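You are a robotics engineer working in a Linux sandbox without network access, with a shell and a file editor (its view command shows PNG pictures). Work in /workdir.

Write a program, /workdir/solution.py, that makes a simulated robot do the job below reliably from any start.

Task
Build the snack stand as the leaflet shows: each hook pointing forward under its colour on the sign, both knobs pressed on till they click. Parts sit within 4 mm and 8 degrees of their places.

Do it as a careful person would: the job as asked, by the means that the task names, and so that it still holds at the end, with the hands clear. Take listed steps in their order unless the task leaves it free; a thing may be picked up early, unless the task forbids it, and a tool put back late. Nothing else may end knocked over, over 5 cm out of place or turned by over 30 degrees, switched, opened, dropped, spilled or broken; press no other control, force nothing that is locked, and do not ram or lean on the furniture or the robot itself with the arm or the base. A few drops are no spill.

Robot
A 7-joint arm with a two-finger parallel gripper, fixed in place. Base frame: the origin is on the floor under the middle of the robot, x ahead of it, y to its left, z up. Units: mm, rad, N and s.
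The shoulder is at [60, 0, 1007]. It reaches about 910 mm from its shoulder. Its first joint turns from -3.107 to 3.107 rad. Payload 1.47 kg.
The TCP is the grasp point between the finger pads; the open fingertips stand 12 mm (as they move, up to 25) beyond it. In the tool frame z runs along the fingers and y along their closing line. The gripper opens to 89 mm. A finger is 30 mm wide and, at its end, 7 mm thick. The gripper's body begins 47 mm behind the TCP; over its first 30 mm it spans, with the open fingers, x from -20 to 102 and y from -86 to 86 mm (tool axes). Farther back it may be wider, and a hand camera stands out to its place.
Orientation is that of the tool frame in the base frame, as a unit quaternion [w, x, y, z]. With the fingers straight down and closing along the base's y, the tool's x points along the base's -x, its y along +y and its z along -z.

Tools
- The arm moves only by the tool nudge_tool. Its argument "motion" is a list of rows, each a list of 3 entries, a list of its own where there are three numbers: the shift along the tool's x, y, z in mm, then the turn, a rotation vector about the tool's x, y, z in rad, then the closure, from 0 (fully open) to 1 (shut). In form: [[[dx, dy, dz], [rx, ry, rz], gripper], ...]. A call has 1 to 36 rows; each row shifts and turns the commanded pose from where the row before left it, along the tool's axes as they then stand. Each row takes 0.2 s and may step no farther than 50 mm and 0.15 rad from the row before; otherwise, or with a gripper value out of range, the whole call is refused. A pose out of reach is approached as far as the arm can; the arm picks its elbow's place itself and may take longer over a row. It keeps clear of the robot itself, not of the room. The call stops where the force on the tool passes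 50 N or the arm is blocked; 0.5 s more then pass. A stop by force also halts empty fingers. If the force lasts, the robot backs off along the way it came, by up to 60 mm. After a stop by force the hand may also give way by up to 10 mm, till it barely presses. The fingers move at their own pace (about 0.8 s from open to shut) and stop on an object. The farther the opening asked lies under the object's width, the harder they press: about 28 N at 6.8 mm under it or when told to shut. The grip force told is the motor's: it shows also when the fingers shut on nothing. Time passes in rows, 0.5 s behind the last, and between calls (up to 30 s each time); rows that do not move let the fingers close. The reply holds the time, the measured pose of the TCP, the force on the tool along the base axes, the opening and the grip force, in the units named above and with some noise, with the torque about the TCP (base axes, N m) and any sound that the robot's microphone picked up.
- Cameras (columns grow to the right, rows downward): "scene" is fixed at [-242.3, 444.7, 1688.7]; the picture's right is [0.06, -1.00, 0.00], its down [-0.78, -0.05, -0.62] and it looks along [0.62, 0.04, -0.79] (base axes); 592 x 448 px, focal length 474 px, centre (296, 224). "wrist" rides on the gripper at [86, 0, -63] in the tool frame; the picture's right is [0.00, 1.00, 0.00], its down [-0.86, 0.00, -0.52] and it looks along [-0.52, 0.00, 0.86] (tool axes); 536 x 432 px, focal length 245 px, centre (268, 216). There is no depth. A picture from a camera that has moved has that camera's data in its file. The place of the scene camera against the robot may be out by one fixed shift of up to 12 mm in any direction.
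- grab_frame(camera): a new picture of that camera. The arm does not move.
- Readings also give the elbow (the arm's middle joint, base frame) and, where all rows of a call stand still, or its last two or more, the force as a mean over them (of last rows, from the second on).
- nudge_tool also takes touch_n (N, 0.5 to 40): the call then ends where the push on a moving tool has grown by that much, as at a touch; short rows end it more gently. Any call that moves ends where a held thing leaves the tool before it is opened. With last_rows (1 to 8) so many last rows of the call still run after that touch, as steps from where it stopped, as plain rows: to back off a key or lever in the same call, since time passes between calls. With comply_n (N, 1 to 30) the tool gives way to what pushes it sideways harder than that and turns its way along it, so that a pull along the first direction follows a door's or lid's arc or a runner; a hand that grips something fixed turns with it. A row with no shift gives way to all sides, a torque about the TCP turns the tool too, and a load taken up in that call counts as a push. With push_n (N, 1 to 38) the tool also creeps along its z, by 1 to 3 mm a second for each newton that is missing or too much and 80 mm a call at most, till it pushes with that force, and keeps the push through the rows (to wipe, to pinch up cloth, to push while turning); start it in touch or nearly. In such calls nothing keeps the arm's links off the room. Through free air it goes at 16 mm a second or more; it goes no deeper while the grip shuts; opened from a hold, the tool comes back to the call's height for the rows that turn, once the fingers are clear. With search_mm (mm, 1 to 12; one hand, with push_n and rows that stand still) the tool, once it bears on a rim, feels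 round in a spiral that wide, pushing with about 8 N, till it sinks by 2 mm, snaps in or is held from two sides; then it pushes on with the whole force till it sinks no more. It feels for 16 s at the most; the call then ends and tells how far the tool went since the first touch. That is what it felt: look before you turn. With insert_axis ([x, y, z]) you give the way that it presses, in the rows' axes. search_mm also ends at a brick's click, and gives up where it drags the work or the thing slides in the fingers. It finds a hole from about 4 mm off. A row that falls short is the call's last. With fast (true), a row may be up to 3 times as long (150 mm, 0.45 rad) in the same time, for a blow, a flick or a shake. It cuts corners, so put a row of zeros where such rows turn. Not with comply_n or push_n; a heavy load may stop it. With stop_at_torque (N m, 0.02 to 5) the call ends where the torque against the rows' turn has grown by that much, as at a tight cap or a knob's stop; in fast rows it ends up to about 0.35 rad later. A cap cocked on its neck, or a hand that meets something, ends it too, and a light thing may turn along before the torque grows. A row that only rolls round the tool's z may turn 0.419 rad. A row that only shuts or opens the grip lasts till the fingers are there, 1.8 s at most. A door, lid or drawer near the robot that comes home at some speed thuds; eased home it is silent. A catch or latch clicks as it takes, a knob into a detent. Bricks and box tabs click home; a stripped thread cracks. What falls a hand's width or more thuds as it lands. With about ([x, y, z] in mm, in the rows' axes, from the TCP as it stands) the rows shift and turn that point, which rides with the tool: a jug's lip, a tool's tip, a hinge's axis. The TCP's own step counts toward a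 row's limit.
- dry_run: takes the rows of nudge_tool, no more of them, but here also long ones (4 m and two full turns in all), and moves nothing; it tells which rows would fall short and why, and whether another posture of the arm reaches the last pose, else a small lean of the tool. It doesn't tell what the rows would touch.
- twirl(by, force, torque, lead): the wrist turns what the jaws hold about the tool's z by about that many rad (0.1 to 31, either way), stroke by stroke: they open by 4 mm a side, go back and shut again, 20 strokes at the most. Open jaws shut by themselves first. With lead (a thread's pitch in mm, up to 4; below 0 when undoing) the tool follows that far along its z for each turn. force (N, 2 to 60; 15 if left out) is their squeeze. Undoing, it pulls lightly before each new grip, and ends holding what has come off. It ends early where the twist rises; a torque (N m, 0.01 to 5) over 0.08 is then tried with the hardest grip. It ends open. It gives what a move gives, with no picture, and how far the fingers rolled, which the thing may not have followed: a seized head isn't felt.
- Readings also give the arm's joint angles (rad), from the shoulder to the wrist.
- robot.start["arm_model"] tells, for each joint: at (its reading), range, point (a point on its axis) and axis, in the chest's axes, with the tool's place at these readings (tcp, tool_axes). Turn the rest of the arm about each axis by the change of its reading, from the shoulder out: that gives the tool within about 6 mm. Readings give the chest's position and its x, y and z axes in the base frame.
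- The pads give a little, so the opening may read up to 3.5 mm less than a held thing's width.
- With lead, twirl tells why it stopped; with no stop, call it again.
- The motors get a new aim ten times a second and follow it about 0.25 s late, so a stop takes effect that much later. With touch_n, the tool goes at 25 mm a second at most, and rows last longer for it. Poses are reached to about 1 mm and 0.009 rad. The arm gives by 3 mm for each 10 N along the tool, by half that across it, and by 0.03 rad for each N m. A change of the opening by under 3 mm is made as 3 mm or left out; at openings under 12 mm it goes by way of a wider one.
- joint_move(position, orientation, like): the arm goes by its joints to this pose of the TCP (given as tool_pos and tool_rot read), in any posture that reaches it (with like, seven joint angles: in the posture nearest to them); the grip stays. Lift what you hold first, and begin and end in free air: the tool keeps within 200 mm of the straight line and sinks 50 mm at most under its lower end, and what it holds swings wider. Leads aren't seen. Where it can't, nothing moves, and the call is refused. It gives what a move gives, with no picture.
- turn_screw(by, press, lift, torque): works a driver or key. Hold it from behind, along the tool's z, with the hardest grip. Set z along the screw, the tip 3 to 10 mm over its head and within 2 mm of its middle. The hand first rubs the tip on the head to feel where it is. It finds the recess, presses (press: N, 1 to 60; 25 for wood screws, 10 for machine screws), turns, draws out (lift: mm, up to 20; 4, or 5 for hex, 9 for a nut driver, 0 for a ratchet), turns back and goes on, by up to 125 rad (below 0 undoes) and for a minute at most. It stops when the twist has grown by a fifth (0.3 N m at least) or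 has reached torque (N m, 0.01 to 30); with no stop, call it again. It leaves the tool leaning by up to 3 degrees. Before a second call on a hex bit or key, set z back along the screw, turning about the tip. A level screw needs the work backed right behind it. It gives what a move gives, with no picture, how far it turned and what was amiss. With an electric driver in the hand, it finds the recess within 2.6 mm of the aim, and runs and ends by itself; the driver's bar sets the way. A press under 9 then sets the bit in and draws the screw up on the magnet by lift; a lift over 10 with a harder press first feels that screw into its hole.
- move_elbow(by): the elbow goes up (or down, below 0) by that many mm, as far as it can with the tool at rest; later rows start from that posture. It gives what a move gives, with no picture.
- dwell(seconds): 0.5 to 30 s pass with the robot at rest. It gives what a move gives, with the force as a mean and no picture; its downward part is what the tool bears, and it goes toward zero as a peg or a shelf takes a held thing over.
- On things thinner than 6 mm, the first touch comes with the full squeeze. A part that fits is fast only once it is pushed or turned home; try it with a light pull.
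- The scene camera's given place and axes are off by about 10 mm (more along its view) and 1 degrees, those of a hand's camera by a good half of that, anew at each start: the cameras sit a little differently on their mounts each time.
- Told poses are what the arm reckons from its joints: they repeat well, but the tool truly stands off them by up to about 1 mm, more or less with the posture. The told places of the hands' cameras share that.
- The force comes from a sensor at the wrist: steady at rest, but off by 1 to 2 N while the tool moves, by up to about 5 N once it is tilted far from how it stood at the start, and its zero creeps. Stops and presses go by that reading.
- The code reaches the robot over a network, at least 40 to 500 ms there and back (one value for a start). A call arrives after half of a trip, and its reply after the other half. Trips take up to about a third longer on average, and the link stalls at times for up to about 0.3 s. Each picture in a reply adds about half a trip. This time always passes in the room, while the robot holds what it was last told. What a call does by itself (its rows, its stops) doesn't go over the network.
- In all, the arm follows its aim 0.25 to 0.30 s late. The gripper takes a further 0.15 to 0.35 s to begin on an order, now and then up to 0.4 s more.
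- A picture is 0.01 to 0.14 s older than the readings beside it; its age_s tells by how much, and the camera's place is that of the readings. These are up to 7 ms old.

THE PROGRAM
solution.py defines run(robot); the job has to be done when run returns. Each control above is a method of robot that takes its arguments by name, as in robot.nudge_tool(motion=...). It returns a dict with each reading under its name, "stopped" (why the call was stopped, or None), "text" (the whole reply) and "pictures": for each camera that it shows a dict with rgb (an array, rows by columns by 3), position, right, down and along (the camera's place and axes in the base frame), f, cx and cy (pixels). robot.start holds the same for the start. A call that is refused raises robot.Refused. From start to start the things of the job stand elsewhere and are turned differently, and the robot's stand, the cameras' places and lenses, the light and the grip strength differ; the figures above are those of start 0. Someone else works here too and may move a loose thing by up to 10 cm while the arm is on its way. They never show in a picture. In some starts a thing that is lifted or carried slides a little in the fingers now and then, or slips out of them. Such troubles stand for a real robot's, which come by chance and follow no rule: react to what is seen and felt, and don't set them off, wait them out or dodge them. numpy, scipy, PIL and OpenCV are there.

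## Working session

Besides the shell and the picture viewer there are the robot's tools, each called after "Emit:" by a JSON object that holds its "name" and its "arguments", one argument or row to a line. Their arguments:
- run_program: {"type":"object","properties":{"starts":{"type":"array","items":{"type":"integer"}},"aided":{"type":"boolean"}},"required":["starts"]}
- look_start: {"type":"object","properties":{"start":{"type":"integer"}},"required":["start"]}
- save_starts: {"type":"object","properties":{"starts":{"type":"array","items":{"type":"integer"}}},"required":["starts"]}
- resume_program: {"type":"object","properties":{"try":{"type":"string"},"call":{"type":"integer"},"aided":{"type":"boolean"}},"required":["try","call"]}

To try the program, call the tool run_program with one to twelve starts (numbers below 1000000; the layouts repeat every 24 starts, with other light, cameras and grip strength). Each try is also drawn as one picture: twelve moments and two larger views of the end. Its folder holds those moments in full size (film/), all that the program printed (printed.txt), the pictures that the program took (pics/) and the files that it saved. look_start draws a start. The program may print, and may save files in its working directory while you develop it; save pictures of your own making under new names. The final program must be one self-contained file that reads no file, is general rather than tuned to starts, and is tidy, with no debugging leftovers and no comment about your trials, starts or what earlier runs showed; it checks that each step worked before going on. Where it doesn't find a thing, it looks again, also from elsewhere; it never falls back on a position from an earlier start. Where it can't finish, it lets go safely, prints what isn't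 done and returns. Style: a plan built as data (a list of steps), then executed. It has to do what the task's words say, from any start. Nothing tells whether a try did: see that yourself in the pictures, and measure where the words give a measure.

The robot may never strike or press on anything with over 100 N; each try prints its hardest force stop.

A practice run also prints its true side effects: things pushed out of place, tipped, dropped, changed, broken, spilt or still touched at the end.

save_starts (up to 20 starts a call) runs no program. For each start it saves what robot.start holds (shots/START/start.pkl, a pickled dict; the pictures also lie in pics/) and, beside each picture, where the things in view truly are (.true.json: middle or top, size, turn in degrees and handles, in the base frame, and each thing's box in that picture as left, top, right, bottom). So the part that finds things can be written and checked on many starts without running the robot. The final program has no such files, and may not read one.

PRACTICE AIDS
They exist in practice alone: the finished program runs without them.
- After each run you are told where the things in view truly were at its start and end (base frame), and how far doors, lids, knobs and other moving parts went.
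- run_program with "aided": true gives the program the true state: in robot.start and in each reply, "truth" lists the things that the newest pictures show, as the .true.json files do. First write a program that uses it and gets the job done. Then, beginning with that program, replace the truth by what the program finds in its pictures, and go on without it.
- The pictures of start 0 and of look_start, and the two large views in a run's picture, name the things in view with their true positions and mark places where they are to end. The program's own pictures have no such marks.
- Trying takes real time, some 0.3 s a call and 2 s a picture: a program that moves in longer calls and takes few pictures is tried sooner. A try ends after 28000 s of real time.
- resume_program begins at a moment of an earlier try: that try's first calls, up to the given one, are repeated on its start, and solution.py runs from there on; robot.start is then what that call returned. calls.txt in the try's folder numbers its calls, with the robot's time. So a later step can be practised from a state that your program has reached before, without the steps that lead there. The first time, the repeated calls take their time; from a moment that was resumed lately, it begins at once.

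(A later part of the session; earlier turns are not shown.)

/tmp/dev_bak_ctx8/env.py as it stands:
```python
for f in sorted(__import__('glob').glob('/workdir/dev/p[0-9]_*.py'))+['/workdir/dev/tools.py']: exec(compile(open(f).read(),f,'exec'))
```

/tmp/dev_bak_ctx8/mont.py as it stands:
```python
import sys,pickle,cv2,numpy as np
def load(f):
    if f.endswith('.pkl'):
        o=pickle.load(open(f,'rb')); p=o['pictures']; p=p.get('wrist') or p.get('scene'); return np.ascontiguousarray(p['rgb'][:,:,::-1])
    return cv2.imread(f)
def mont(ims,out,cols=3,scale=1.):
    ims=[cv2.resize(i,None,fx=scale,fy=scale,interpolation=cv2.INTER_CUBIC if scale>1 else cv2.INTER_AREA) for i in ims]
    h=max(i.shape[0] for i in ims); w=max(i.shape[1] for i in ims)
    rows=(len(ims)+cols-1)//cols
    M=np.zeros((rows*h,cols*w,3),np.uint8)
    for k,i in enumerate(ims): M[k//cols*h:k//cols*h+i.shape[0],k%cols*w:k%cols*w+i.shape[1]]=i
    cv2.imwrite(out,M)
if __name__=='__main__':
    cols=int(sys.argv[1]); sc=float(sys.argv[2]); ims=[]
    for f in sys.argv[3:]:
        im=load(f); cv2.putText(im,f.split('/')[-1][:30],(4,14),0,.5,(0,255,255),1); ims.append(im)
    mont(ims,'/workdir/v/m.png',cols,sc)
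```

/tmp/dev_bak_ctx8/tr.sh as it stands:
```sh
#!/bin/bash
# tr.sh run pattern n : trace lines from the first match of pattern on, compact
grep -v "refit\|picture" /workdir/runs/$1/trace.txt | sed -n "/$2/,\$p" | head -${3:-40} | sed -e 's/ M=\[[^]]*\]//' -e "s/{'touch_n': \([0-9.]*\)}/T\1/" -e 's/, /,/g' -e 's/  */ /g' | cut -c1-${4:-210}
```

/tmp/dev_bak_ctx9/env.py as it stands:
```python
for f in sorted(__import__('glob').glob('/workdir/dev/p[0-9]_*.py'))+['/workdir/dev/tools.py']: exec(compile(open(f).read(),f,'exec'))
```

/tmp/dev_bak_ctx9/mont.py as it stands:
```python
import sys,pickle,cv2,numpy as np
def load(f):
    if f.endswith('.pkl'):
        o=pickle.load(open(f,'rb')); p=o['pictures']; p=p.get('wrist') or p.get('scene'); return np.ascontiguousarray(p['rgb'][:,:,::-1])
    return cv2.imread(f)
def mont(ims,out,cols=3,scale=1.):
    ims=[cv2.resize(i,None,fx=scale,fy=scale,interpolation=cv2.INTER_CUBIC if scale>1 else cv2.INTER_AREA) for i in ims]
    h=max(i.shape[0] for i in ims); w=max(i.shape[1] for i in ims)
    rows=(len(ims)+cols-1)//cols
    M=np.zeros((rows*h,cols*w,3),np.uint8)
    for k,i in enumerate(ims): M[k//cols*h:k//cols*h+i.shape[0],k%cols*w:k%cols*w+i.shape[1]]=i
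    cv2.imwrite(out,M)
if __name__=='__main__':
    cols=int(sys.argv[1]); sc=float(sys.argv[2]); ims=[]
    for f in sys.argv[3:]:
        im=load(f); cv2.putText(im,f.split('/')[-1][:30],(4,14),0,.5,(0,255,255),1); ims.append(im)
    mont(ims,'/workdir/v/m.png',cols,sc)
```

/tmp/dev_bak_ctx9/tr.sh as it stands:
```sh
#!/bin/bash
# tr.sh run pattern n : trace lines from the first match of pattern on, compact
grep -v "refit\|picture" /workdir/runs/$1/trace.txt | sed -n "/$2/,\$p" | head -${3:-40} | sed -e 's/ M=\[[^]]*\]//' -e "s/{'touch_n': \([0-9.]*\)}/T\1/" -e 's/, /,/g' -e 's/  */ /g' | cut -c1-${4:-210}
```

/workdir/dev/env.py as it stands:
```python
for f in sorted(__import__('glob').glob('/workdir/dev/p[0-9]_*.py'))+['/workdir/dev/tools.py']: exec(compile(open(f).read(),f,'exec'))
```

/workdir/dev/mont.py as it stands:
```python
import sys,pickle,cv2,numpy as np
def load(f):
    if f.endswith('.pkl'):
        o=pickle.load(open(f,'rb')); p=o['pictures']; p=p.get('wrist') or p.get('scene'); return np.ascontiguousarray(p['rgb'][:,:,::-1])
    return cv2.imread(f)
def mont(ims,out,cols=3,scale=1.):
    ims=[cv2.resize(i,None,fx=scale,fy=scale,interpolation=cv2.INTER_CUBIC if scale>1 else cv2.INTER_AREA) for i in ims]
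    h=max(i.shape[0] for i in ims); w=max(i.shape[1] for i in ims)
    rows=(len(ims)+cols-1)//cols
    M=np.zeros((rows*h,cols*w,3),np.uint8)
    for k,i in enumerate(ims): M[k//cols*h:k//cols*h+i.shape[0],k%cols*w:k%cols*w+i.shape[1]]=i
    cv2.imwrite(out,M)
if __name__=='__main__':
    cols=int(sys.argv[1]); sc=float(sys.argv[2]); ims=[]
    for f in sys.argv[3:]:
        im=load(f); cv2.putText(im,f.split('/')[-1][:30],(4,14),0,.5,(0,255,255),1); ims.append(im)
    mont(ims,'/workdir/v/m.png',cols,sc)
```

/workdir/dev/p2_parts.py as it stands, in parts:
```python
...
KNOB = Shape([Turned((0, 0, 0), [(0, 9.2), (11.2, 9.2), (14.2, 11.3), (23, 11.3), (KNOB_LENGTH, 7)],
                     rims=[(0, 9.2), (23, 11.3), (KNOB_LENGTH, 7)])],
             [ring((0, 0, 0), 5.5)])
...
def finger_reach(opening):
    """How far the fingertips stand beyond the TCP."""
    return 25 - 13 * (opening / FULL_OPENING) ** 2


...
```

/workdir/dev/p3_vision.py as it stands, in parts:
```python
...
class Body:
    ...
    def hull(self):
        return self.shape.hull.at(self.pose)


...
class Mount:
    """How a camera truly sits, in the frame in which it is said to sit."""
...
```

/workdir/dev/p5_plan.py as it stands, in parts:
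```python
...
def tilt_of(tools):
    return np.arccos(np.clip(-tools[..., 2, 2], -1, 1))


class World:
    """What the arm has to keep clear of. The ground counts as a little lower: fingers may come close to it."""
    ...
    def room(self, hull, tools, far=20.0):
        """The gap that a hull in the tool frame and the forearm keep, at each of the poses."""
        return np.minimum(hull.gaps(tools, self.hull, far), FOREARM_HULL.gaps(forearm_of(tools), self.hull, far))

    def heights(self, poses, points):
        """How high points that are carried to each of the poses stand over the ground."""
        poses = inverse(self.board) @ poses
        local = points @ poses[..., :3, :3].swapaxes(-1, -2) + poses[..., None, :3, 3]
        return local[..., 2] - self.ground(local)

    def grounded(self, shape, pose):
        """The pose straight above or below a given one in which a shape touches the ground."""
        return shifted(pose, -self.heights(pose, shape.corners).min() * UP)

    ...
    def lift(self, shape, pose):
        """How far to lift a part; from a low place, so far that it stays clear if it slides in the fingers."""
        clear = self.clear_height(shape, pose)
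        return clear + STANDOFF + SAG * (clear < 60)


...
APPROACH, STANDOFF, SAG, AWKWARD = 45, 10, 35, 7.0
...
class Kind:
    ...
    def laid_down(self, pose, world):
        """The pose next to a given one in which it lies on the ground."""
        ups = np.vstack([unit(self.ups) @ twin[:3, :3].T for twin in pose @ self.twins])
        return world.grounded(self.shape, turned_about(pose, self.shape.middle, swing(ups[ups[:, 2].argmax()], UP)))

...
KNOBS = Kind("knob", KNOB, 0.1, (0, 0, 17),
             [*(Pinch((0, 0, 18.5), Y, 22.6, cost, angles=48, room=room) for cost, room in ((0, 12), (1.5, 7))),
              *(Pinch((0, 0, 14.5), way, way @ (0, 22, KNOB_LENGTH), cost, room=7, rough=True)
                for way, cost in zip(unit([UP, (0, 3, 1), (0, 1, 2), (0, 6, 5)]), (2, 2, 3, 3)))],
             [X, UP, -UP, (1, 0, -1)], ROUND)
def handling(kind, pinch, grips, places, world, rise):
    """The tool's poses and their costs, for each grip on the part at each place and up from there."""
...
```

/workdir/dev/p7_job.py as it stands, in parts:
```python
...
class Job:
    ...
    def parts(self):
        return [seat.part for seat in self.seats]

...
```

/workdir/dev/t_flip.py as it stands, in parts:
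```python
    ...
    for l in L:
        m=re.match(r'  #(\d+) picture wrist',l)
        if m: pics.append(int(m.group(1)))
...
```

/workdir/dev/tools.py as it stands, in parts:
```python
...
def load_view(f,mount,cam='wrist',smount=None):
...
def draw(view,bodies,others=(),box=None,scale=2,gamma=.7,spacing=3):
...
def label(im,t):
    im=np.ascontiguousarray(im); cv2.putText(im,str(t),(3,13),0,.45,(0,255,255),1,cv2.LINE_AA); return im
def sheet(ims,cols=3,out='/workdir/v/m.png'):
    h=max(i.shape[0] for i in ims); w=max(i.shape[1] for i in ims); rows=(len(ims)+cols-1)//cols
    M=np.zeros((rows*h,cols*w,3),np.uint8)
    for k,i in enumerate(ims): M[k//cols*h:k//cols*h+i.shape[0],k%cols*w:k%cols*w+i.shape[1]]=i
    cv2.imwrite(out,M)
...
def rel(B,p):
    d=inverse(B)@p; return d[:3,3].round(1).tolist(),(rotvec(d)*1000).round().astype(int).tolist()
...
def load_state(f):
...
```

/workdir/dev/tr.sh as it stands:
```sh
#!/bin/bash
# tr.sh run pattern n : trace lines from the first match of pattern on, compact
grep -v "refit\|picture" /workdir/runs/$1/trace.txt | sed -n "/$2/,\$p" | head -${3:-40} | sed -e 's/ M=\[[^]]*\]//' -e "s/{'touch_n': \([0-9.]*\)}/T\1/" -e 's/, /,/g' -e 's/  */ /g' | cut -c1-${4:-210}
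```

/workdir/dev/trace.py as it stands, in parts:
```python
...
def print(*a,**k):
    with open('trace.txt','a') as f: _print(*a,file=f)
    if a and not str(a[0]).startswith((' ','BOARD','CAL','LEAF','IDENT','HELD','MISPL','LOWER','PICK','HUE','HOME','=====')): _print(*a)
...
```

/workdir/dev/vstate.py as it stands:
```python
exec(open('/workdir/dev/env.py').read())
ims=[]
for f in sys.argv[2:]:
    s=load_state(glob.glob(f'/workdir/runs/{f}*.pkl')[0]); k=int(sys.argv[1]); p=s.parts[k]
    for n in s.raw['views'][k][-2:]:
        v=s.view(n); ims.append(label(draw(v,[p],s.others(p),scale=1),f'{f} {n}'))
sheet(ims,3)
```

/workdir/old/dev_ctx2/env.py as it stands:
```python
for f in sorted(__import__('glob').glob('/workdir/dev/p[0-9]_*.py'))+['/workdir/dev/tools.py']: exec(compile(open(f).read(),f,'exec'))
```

View /workdir/v/m.png

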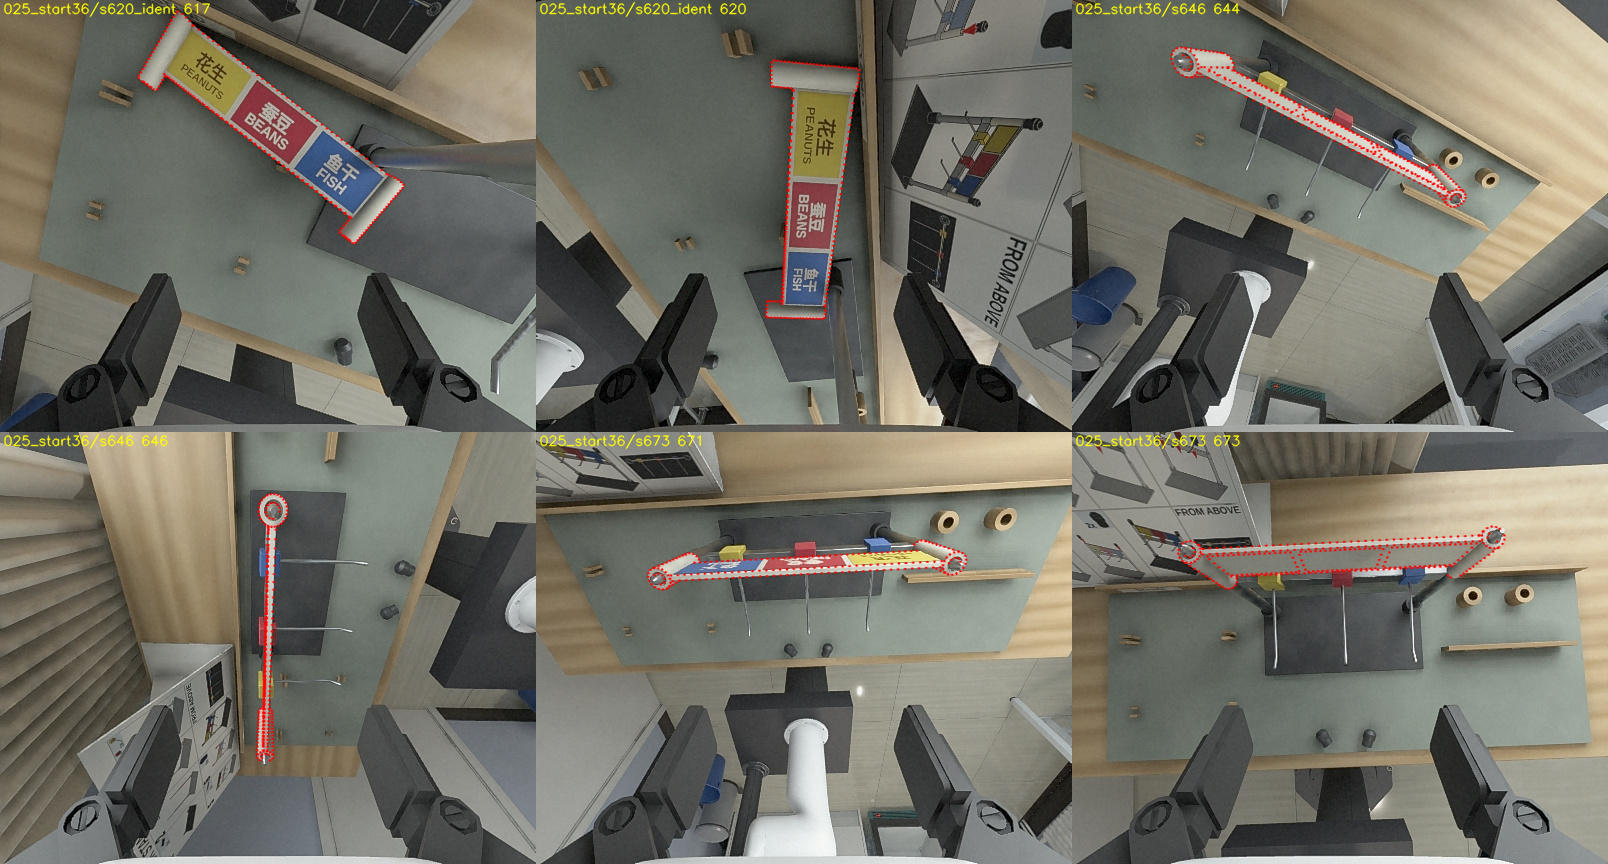

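```bash
cd /workdir/dev; for s in 25 28; do echo "### $s"; ./tr.sh 025_start$s "fit the sign: INJ" 900 200 | grep -E "=====|IDENT|PICK|LOWERED|FOLLOW|fit the|check the|HELD|INJ" | head -8; done; echo "### 38";  ./tr.sh 025_start38 "fit the right post: INJ" 900 200 | grep -E "=====|IDENT|PICK|LOWERED|FOLLOW|fit the|check the|HELD|INJ" | head -12; echo "### 27"; ./tr.sh 025_start27 "fit the right post: INJ" 1900 200 | grep -E "=====|IDENT|PICK|LOWERED|FOLLOW|fit the|check the|HELD|INJ" | head -60; python3 mont.py 4 0.7 ../runs/025_start2[578]/film/*11* ../runs/025_start38/film/*11* 2>&1 | tail -1; ls ../runs/025_start25/film
```

```text
### 25
fit the sign: INJECTED drop
IDENT sign False [-272.1,108.2,113.7] [55,991,-151] [] | est-true [2.0,16.7,97.1] true [-245.0,87.0,36.0] yaw -56.0 tilt 39
IDENT sign False [-239.7,108.4,5.0] [0,0,2956] [] | est-true [5.4,20.9,4.2] true [-245.0,87.0,36.0] yaw -56.0 tilt 39
IDENT sign False [-273.7,114.5,5.0] [0,0,2914] [] | est-true [-28.6,27.0,4.2] true [-245.0,87.0,36.0] yaw -56.0 tilt 39
IDENT sign False [-238.7,104.9,4.9] [0,0,2900] [] | est-true [6.4,17.4,4.1] true [-245.0,87.0,36.0] yaw -56.0 tilt 39
IDENT sign False [215.1,-171.4,0.2] [1570,58,58] [] | est-true [462.8,-293.8,-35.6] true [-245.0,87.0,36.0] yaw -56.0 tilt 39
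IDENT sign False [-294.8,88.6,0.1] [0,0,-195] [] | est-true [-49.7,1.1,-0.7] true [-245.0,87.0,36.0] yaw -56.0 tilt 39
IDENT sign False [182.8,-239.6,0.2] [6,-2219,-2219] [] | est-true [427.7,-292.1,-35.6] true [-245.0,87.0,36.0] yaw -56.0 tilt 39
### 28
fit the sign: INJECTED drop
IDENT sign True [-295.1,47.9,44.7] [-2143,0,-2] [0.76,0.78] | est-true [-1.2,-0.2,-0.1] true [-294.0,78.0,26.0] yaw -45.0 tilt 123
===== check the hooks call 487 cpu 105
===== fit the sign call 493 cpu 107
IDENT sign True [-295.1,47.9,44.6] [-2143,-1,-1] [0.76,0.75] | est-true [-1.2,-0.1,-0.1] true [-294.0,78.0,26.0] yaw -45.0 tilt 123
fit the sign: no grip on the sign
===== check the hooks call 501 cpu 111
===== fit the sign call 508 cpu 113
### 38
fit the right post: INJECTED drop
IDENT post False [211.8,76.9,70.9] [-221,-1810,-171] [] | est-true [1.8,0.9,-8.0] true [86.0,107.0,46.0] yaw -147.0 tilt 90
IDENT post False [211.8,106.3,7.8] [-152,-1565,-152] [] | est-true [-3.5,25.0,-38.6] true [86.0,107.0,46.0] yaw -147.0 tilt 90
IDENT post False [-435.3,143.5,7.6] [2218,-9,2218] [] | est-true [-178.7,43.8,-129.8] true [-125.0,99.0,137.0] yaw -116.0 tilt 0
IDENT post False [414.7,-162.4,7.2] [15,-1571,15] [] | est-true [197.0,-271.5,-39.2] true [86.0,107.0,46.0] yaw -147.0 tilt 90
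IDENT post False [297.7,142.9,7.7] [-28,-1571,-28] [] | est-true [80.0,41.0,-38.7] true [86.0,107.0,46.0] yaw -147.0 tilt 90
IDENT post False [477.5,-178.2,4.5] [-53,-1570,-53] [] | est-true [260.1,-276.0,-41.9] true [86.0,107.0,46.0] yaw -147.0 tilt 90
IDENT post False [-188.3,185.1,-0.7] [44,-1463,56] [] | est-true [-193.6,78.0,-123.9] true [-125.0,99.0,137.0] yaw -116.0 tilt 0
IDENT post False [-408.7,166.5,4.6] [-2183,-82,-2183] [] | est-true [-152.4,77.6,-132.8] true [-125.0,99.0,137.0] yaw -116.0 tilt 0
fit the right post: a post is not found
IDENT post False [-431.1,146.7,7.5] [-2221,-1,-2221] [] | est-true [-174.4,48.0,-129.9] true [-125.0,99.0,137.0] yaw -116.0 tilt 0
IDENT post False [421.7,-168.9,4.8] [28,-1571,28] [] | est-true [204.0,-280.2,-41.6] true [86.0,107.0,46.0] yaw -147.0 tilt 90
### 27
fit the right post: INJECTED drop
IDENT post False [265.6,91.4,7.8] [374,-1500,392] [] | est-true [1.3,-0.1,-1.5] true [148.0,30.0,14.0] yaw -96.0 tilt 88
IDENT post True [265.9,91.2,7.1] [376,-1488,382] [0.34,0.5,0.33,0.4] | est-true [1.4,0.3,-0.9] true [148.0,30.0,14.0] yaw -96.0 tilt 88
===== fit the right post call 140 cpu 52
IDENT post True [265.8,91.5,6.4] [381,-1480,374] [0.47,0.35] | est-true [1.3,0.6,-0.8] true [148.0,30.0,14.0] yaw -96.0 tilt 88
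PICK post cost 3.9 (0,0,135) spot [0.0,-0.0,19.0] tilt 0.06 -> 1.57 goal [125.0,100.0,5.5] [0,0,-262]
HELD post off 6.7 vs grip [1.17 0.14 0.62] [ -0.08 -22.53 1.96] 0.57/26 | est-true [1.3,-0.0,-0.9] true [124.0,50.0,184.0] yaw -72.0 tilt 1
HELD post off 1.2 vs grip [1.17 0.14 0.63] [ -0.04 -26.82 1.31] 0.57/27 | est-true [0.6,-0.4,-0.9] true [124.0,100.0,186.0] yaw -72.0 tilt 2
LOWERED left 31.6 of 38 [124.6,100.4,37.1] [3,5,-263]
HELD post off 0.1 vs grip [1.16 0.15 0.62] [ -0.05 -26.37 1.3 ] 0.57/27 | est-true [0.9,-0.3,-1.0] true [124.0,101.0,186.0] yaw -72.0 tilt 2
LOWERED left 31.5 of 38 [125.2,101.9,37.0] [2,1,-256]
HELD post off 0.0 vs grip [1.15 0.15 0.62] [ -0.05 -26.48 1.35] 0.57/27 | est-true [0.6,-0.3,-1.0] true [125.0,101.0,186.0] yaw -72.0 tilt 2
LOWERED left 32.7 of 38 [125.1,99.6,38.2] [4,1,-265]
HELD post off 0.1 vs grip [1.17 0.16 0.64] [ -0.05 -26.7 1.45] 0.58/27 | est-true [1.0,0.2,-0.7] true [124.0,100.0,184.0] yaw -71.0 tilt 3
LOWERED left 31.5 of 38 [126.6,99.8,37.0] [1,1,-264]
HELD post off 0.6 vs grip [1.2 0.14 0.66] [ -0.06 -28.77 1.5 ] 0.57/27 | est-true [1.3,-0.1,-1.1] true [124.0,101.0,186.0] yaw -72.0 tilt 2
LOWERED left 32.0 of 38 [123.8,100.7,37.5] [3,2,-256]
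HELD post off 1.0 vs grip [1.13 0.16 0.62] [ -0.04 -25.35 1.44] 0.57/27 | est-true [1.4,-0.0,-0.9] true [123.0,100.0,185.0] yaw -72.0 tilt 3
LOWERED left 32.5 of 38 [125.7,103.0,38.0] [2,-2,-265]
HELD post off 0.2 vs grip [1.16 0.17 0.61] [ -0.05 -25.85 1.71] 0.57/27 | est-true [0.8,-0.3,-1.1] true [124.0,100.0,185.0] yaw -71.0 tilt 2
LOWERED left 31.4 of 38 [125.3,97.4,36.9] [-1,-3,-264]
fit the right post: the post does not go in
HELD post off 16.1 vs grip [-0.38 0.06 -0.1 ] [-0.04 31.53 -1.53] 0.43/25 | est-true [1.5,0.7,0.5] true [148.0,30.0,62.0] yaw -103.0 tilt 89
HELD post off 1.2 vs grip [-0.38 -0.09 -0.04] [-0.07 27.38 -0.7 ] 0.40/25 | est-true [1.8,0.8,0.1] true [148.0,30.0,28.0] yaw -90.0 tilt 86
LOWERED left 2.0 of 4 [265.7,91.9,8.3] [380,-1488,370]
===== fit the right post call 206 cpu 58
IDENT post True [265.3,91.2,7.0] [380,-1491,372] [0.5,0.41] | est-true [0.5,0.7,-1.5] true [148.0,30.0,14.0] yaw -96.0 tilt 87
PICK post cost 3.9 (0,0,135) spot [0.0,-0.0,19.0] tilt 0.05 -> 1.57 goal [125.0,100.0,5.5] [0,0,-262]
HELD post off 5.7 vs grip [0.56 0.13 0.5 ] [ -0.09 -19.01 3.22] 0.55/27 | est-true [-0.3,0.1,0.6] true [126.0,49.0,183.0] yaw -69.0 tilt 0
HELD post off 4.6 vs grip [1.2 0.13 0.49] [ -0.15 -36.04 1.94] 0.56/27 | est-true [0.5,-0.2,0.6] true [124.0,100.0,184.0] yaw -69.0 tilt 1
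HELD post off 0.1 vs grip [1.19 0.14 0.52] [ -0.11 -36.07 2.14] 0.56/27 | est-true [0.1,0.5,0.2] true [125.0,100.0,185.0] yaw -69.0 tilt 2
LOWERED left 33.1 of 38 [125.1,100.4,38.6] [1,1,-266]
HELD post off 0.2 vs grip [1.16 0.15 0.51] [ -0.15 -36.72 1.94] 0.56/27 | est-true [-0.1,-0.0,0.6] true [125.0,100.0,184.0] yaw -69.0 tilt 2
LOWERED left 32.9 of 38 [124.6,100.9,38.4] [-1,2,-259]
HELD post off 0.1 vs grip [1.14 0.15 0.49] [ -0.16 -36.33 1.96] 0.56/27 | est-true [0.5,0.2,0.2] true [124.0,100.0,185.0] yaw -69.0 tilt 2
LOWERED left 32.9 of 38 [124.9,99.0,38.4] [-1,-1,-265]
HELD post off 0.8 vs grip [1.08 0.14 0.44] [ -0.14 -33.5 1.76] 0.56/27 | est-true [0.5,0.3,0.7] true [125.0,100.0,184.0] yaw -69.0 tilt 2
LOWERED left 33.0 of 38 [126.5,100.4,38.5] [5,2,-257]
HELD post off 0.4 vs grip [1.11 0.14 0.49] [ -0.15 -34.98 1.83] 0.56/27 | est-true [0.5,-0.1,-0.1] true [124.0,100.0,184.0] yaw -69.0 tilt 2
LOWERED left 32.8 of 38 [123.8,99.9,38.3] [-3,-4,-266]
HELD post off 0.7 vs grip [1.09 0.12 0.41] [ -0.14 -32.71 1.75] 0.56/27 | est-true [0.2,-0.5,0.2] true [124.0,100.0,185.0] yaw -69.0 tilt 2
LOWERED left 32.9 of 38 [125.1,102.9,38.4] [3,2,-258]
HELD post off 0.8 vs grip [1.13 0.15 0.48] [ -0.14 -35.53 1.68] 0.56/27 | est-true [0.7,-0.3,0.1] true [124.0,100.0,185.0] yaw -69.0 tilt 2
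LOWERED left 33.8 of 38 [125.7,97.5,39.3] [-1,-4,-266]
fit the right post: the post does not go in
HELD post off 17.7 vs grip [-0.46 0.04 -0.29] [-0.03 28.02 -1.34] 0.39/23 | est-true [1.4,-0.0,-0.2] true [148.0,30.0,62.0] yaw -104.0 tilt 90
HELD post off 1.0 vs grip [-0.55 -0.1 -0.21] [-0.05 24.8 -0.63] 0.38/25 | est-true [0.8,0.1,-0.0] true [148.0,30.0,27.0] yaw -85.0 tilt 86
LOWERED left 3.2 of 4 [265.5,91.4,10.1] [379,-1493,367]
===== fit the right post call 273 cpu 65
IDENT post True [265.9,90.7,6.7] [376,-1480,360] [0.46,0.32] | est-true [1.3,0.6,-0.4] true [148.0,30.0,14.0] yaw -96.0 tilt 87
PICK post cost 3.6 (0,0,135) spot [7.0,-0.0,19.0] tilt 0.21 -> 1.31 goal [125.0,100.0,5.5] [0,0,1178]
HELD post off 2.1 vs grip [ 0.74 0.05 -0.09] [-1.04 -6.22 -4.25] 0.66/46 | est-true [1.7,-0.5,2.0] true [124.0,50.0,183.0] yaw -170.0 tilt 1
HELD post off 0.6 vs grip [ 0.77 0.04 -0.17] [-0.95 -8.05 -3.85] 0.68/44 | est-true [1.3,-0.5,2.2] true [124.0,101.0,183.0] yaw -170.0 tilt 1
LOWERED left 30.5 of 38 [124.8,99.5,36.0] [-2,5,1180]
HELD post off 0.2 vs grip [ 0.9 0.05 -0.31] [-0.94 -7.93 -3.77] 0.65/44 | est-true [1.3,-0.9,2.1] true [124.0,101.0,183.0] yaw -171.0 tilt 0
LOWERED left 32.7 of 38 [125.2,101.7,38.2] [0,-6,1174]
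HELD post off 0.5 vs grip [ 0.83 0.05 -0.16] [ -1.09 -10.01 -4.16] 0.67/43 | est-true [1.1,-0.8,1.5] true [124.0,101.0,183.0] yaw -170.0 tilt 1
LOWERED left 2.5 of 38 [124.4,99.2,8.0] [3,0,1178]
IDENT post True [125.3,101.0,6.3] [5,-8,1184] [0.51,0.52] | est-true [2.0,1.0,0.5] true [123.0,99.0,137.0] yaw -170.0 tilt 0
===== fit the rail call 319 cpu 70
00_0s.png
01_32s.png
02_92s.png
03_148s.png
04_212s.png
05_339s.png
06_469s.png
07_722s.png
08_846s.png
09_988s.png
10_1219s.png
11_1396s.png
```

```bash
cd /workdir/dev; cat > vpics.py <<'E'
"""vpics.py RUN:pattern:k ... : the k-th wrist pictures after a trace pattern"""
exec(open('/workdir/dev/env.py').read())
import re
ims=[]
for a in sys.argv[1:]:
    run,pat,ks=a.split('|'); T=open(f'/workdir/runs/{run}/trace.txt').read(); T=T[T.index(pat):]
    ns=[int(n) for n in re.findall(r'#(\d+) picture wrist',T)]
    for k in eval(ks+','):
        v=load_view(f'/workdir/runs/{run}/p{ns[k]:03d}.pkl',Mount()); ims.append(label(draw(v,[],scale=1),f'{run} {ns[k]}'))
sheet(ims,3)
E
python3 vpics.py "025_start25|fit the sign: INJ|1,2" "025_start28|fit the sign: INJ|2" "025_start38|fit the right post: INJ|1,2" "025_start27|===== fit the right knob|1"
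```

```text
(no output)
```

View /workdir/v/m.png

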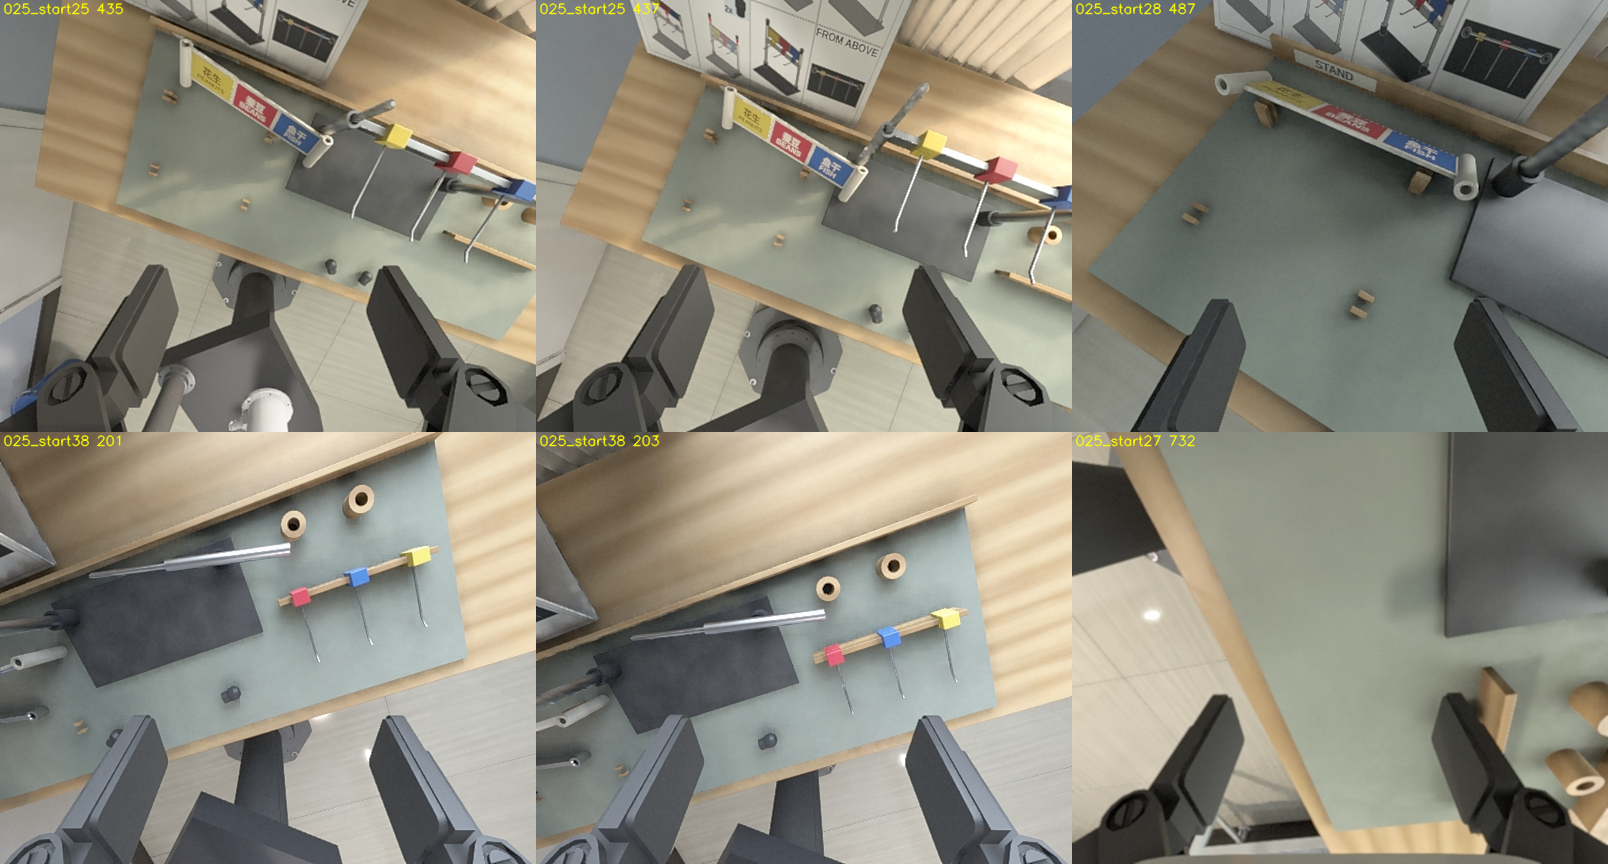

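```bash
cd /workdir/dev
./tr.sh 025_start27 "fit the left knob: INJ" 1900 200 | grep -E "=====|IDENT|PICK|LOWERED|FOLLOW|fit the|check the|HELD|INJ" | head -24; ls ../runs/025_start27/s73*
```

```text
fit the left knob: INJECTED drop
IDENT knob False [10.2,-16.7,16.2] [-1230,-1196,-1230] [] | est-true [-215.6,4.4,5.0] true [226.0,-7.0,11.0] yaw 2.0 tilt 80
IDENT knob True [-217.4,-43.4,8.8] [1837,-352,2170] [0.39,0.47] | est-true [0.6,0.3,-0.1] true [-205.0,-49.0,11.0] yaw -147.0 tilt 82
===== fit the left knob call 657 cpu 147
IDENT knob True [-217.5,-42.9,8.5] [1884,-405,2148] [0.44,0.55] | est-true [0.5,0.6,-1.1] true [-205.0,-49.0,11.0] yaw -147.0 tilt 82
PICK knob cost 7.2 (0,0,14.5) spot [-11.0,0.0,20.0] tilt 0.13 -> 0.00 goal [-114.0,-80.0,14.2] [2221,0,2221]
HELD knob off 2.4 vs grip [-0.99 1.14 -1.01] [35.06 -0.28 17.65] 0.66/40 | est-true [-0.1,-0.3,-1.4] true [-99.0,-80.0,61.0] yaw -134.0 tilt 89
HELD knob off 1.0 vs grip [-1.48 1.02 -0.59] [24.16 -0.26 13.75] 0.71/43 | est-true [0.4,-0.7,-1.7] true [-100.0,-80.0,25.0] yaw -131.0 tilt 88
LOWERED left -4.5 of 0 [-114.3,-80.0,9.7] [-2222,-1,-2215]
IDENT knob True [-113.5,-85.5,10.9] [-2209,-27,-2209] [0.48,0.56] | est-true [0.1,0.9,-1.3] true [-100.0,-86.0,12.0] yaw -133.0 tilt 90
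PICK knob cost 2.8 (0,0,18.5) spot [-7.0,0.0,15.0] tilt 0.00 -> 1.57 goal [-125.0,100.0,257.5] [0,0,1833]
HELD knob off 0.9 vs grip [0.83 0.02 0.49] [ 8.34 -10.64 -1.25] 0.59/57 | est-true [0.7,0.7,0.8] true [-125.0,48.0,298.0] yaw 48.0 tilt 0
HELD knob off 0.8 vs grip [0.5 0.07 0.72] [ 4.84 -0.56 -6.87] 0.70/77 | est-true [1.0,0.2,0.3] true [-125.0,101.0,299.0] yaw 48.0 tilt 1
LOWERED left 3.6 of 18 [-124.9,99.2,261.1] [-3,-6,1836]
IDENT knob True [-125.0,99.0,261.1] [-13,-5,1843] [0.55,0.49] | est-true [0.9,0.6,0.8] true [-126.0,98.0,274.0] yaw 48.0 tilt 0
===== press the left knob on call 717 cpu 156
===== fit the right knob call 725 cpu 156
IDENT knob False [-24.0,-187.6,6.4] [-1141,-1251,-1141] [] | est-true [-251.5,-166.5,-4.9] true [226.0,-7.0,11.0] yaw 2.0 tilt 80
IDENT knob False [-146.4,33.6,16.2] [-2221,-1,-2221] [] | est-true [-6.3,-64.9,-257.0] true [-126.0,98.0,273.0] yaw 48.0 tilt 0
IDENT knob True [236.7,-17.3,8.4] [-631,-1296,-718] [0.6,0.64] | est-true [1.7,0.5,-0.5] true [226.0,-7.0,11.0] yaw 2.0 tilt 80
fit the right knob: no grip on the knob
===== fit the right knob call 761 cpu 179
IDENT knob True [236.7,-16.9,8.6] [-619,-1299,-724] [0.61,0.54] | est-true [1.7,0.9,-0.2] true [226.0,-7.0,11.0] yaw 2.0 tilt 80
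fit the right knob: no grip on the knobls: cannot access '../runs/025_start27/s73*': No such file or directory
```

```bash
cd /workdir/dev; cat > /tmp/t1.py <<'E'
exec(open('/workdir/dev/env.py').read())
s=load_state(sorted(glob.glob('/workdir/runs/025_start27/s76*ident*'))[0]); p=s.parts[8]
W=World(s.board.pose,s.foot.pose,[s.leaflet]+s.parts[:8]); print(rel(s.board.pose,p.pose),W.heights(p.pose,KNOB.corners).min(),W.lift(KNOB,p.pose))
for pose in (p.pose,W.grounded(KNOB,p.pose),KNOBS.laid_down(p.pose,W)):
  print(rel(s.board.pose,pose))
  for pinch,grips,costs in KNOBS.grips:
    t,c=handling(KNOBS,pinch,grips,pose@KNOBS.twins,W,W.lift(KNOB,pose))
    tools=(pose@KNOBS.twins)@grips[:,None]; ok=tilt_of(tools)<0.5
    spread=(pinch.width+pinch.room)/2+7
    tips=np.array([(x,y,finger_reach(pinch.width)) for x in (-15,15) for y in (-spread,spread)])
    h=W.heights(tools,tips).min(-1); ok2=ok&(h>.5)
    g=W.room(pinch.hull(back=APPROACH),tools[ok2]) if ok2.any() else [0]
    print('  ',pinch.across.round(2),pinch.room,'finite',np.isfinite(c).sum(),'steep',ok.sum(),'tips ok',ok2.sum(),'best gap %.1f'%max(g),'n>1',(np.array(g)>1).sum())
E
python3 /tmp/t1.py
```

```text
([236.7, -16.9, 8.6], [-619, -1299, -724]) -0.38109425266817176 49.0
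([236.7, -16.9, 8.6], [-619, -1299, -724])
   [0. 1. 0.] 12 finite 0 steep 2576 tips ok 356 best gap -1.1 n>1 0
   [0. 1. 0.] 7 finite 0 steep 2576 tips ok 380 best gap 0.4 n>1 0
   [0. 0. 1.] 7 finite 0 steep 4704 tips ok 528 best gap -3.3 n>1 0
   [0.   0.95 0.32] 7 finite 12 steep 1400 tips ok 128 best gap 6.6 n>1 12
   [0.   0.45 0.89] 7 finite 14 steep 3388 tips ok 288 best gap 4.2 n>1 18
   [0.   0.77 0.64] 7 finite 46 steep 1792 tips ok 160 best gap 8.5 n>1 39
([236.7, -16.9, 9.0], [-619, -1299, -724])
   [0. 1. 0.] 12 finite 0 steep 2576 tips ok 392 best gap -1.1 n>1 0
   [0. 1. 0.] 7 finite 0 steep 2576 tips ok 412 best gap 0.4 n>1 0
   [0. 0. 1.] 7 finite 0 steep 4704 tips ok 528 best gap -3.3 n>1 0
   [0.   0.95 0.32] 7 finite 18 steep 1400 tips ok 150 best gap 6.6 n>1 18
   [0.   0.45 0.89] 7 finite 16 steep 3388 tips ok 328 best gap 4.2 n>1 20
   [0.   0.77 0.64] 7 finite 50 steep 1792 tips ok 182 best gap 8.8 n>1 43
([236.8, -17.0, 11.2], [-688, -1459, -688])
   [0. 1. 0.] 12 finite 0 steep 2520 tips ok 280 best gap -2.1 n>1 0
   [0. 1. 0.] 7 finite 0 steep 2520 tips ok 344 best gap -0.6 n>1 0
   [0. 0. 1.] 7 finite 0 steep 4704 tips ok 1536 best gap -3.3 n>1 0
   [0.   0.95 0.32] 7 finite 24 steep 1176 tips ok 152 best gap 6.8 n>1 24
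   [0.   0.45 0.89] 7 finite 11 steep 3808 tips ok 272 best gap 4.6 n>1 18
   [0.   0.77 0.64] 7 finite 48 steep 1736 tips ok 160 best gap 9.2 n>1 42
```

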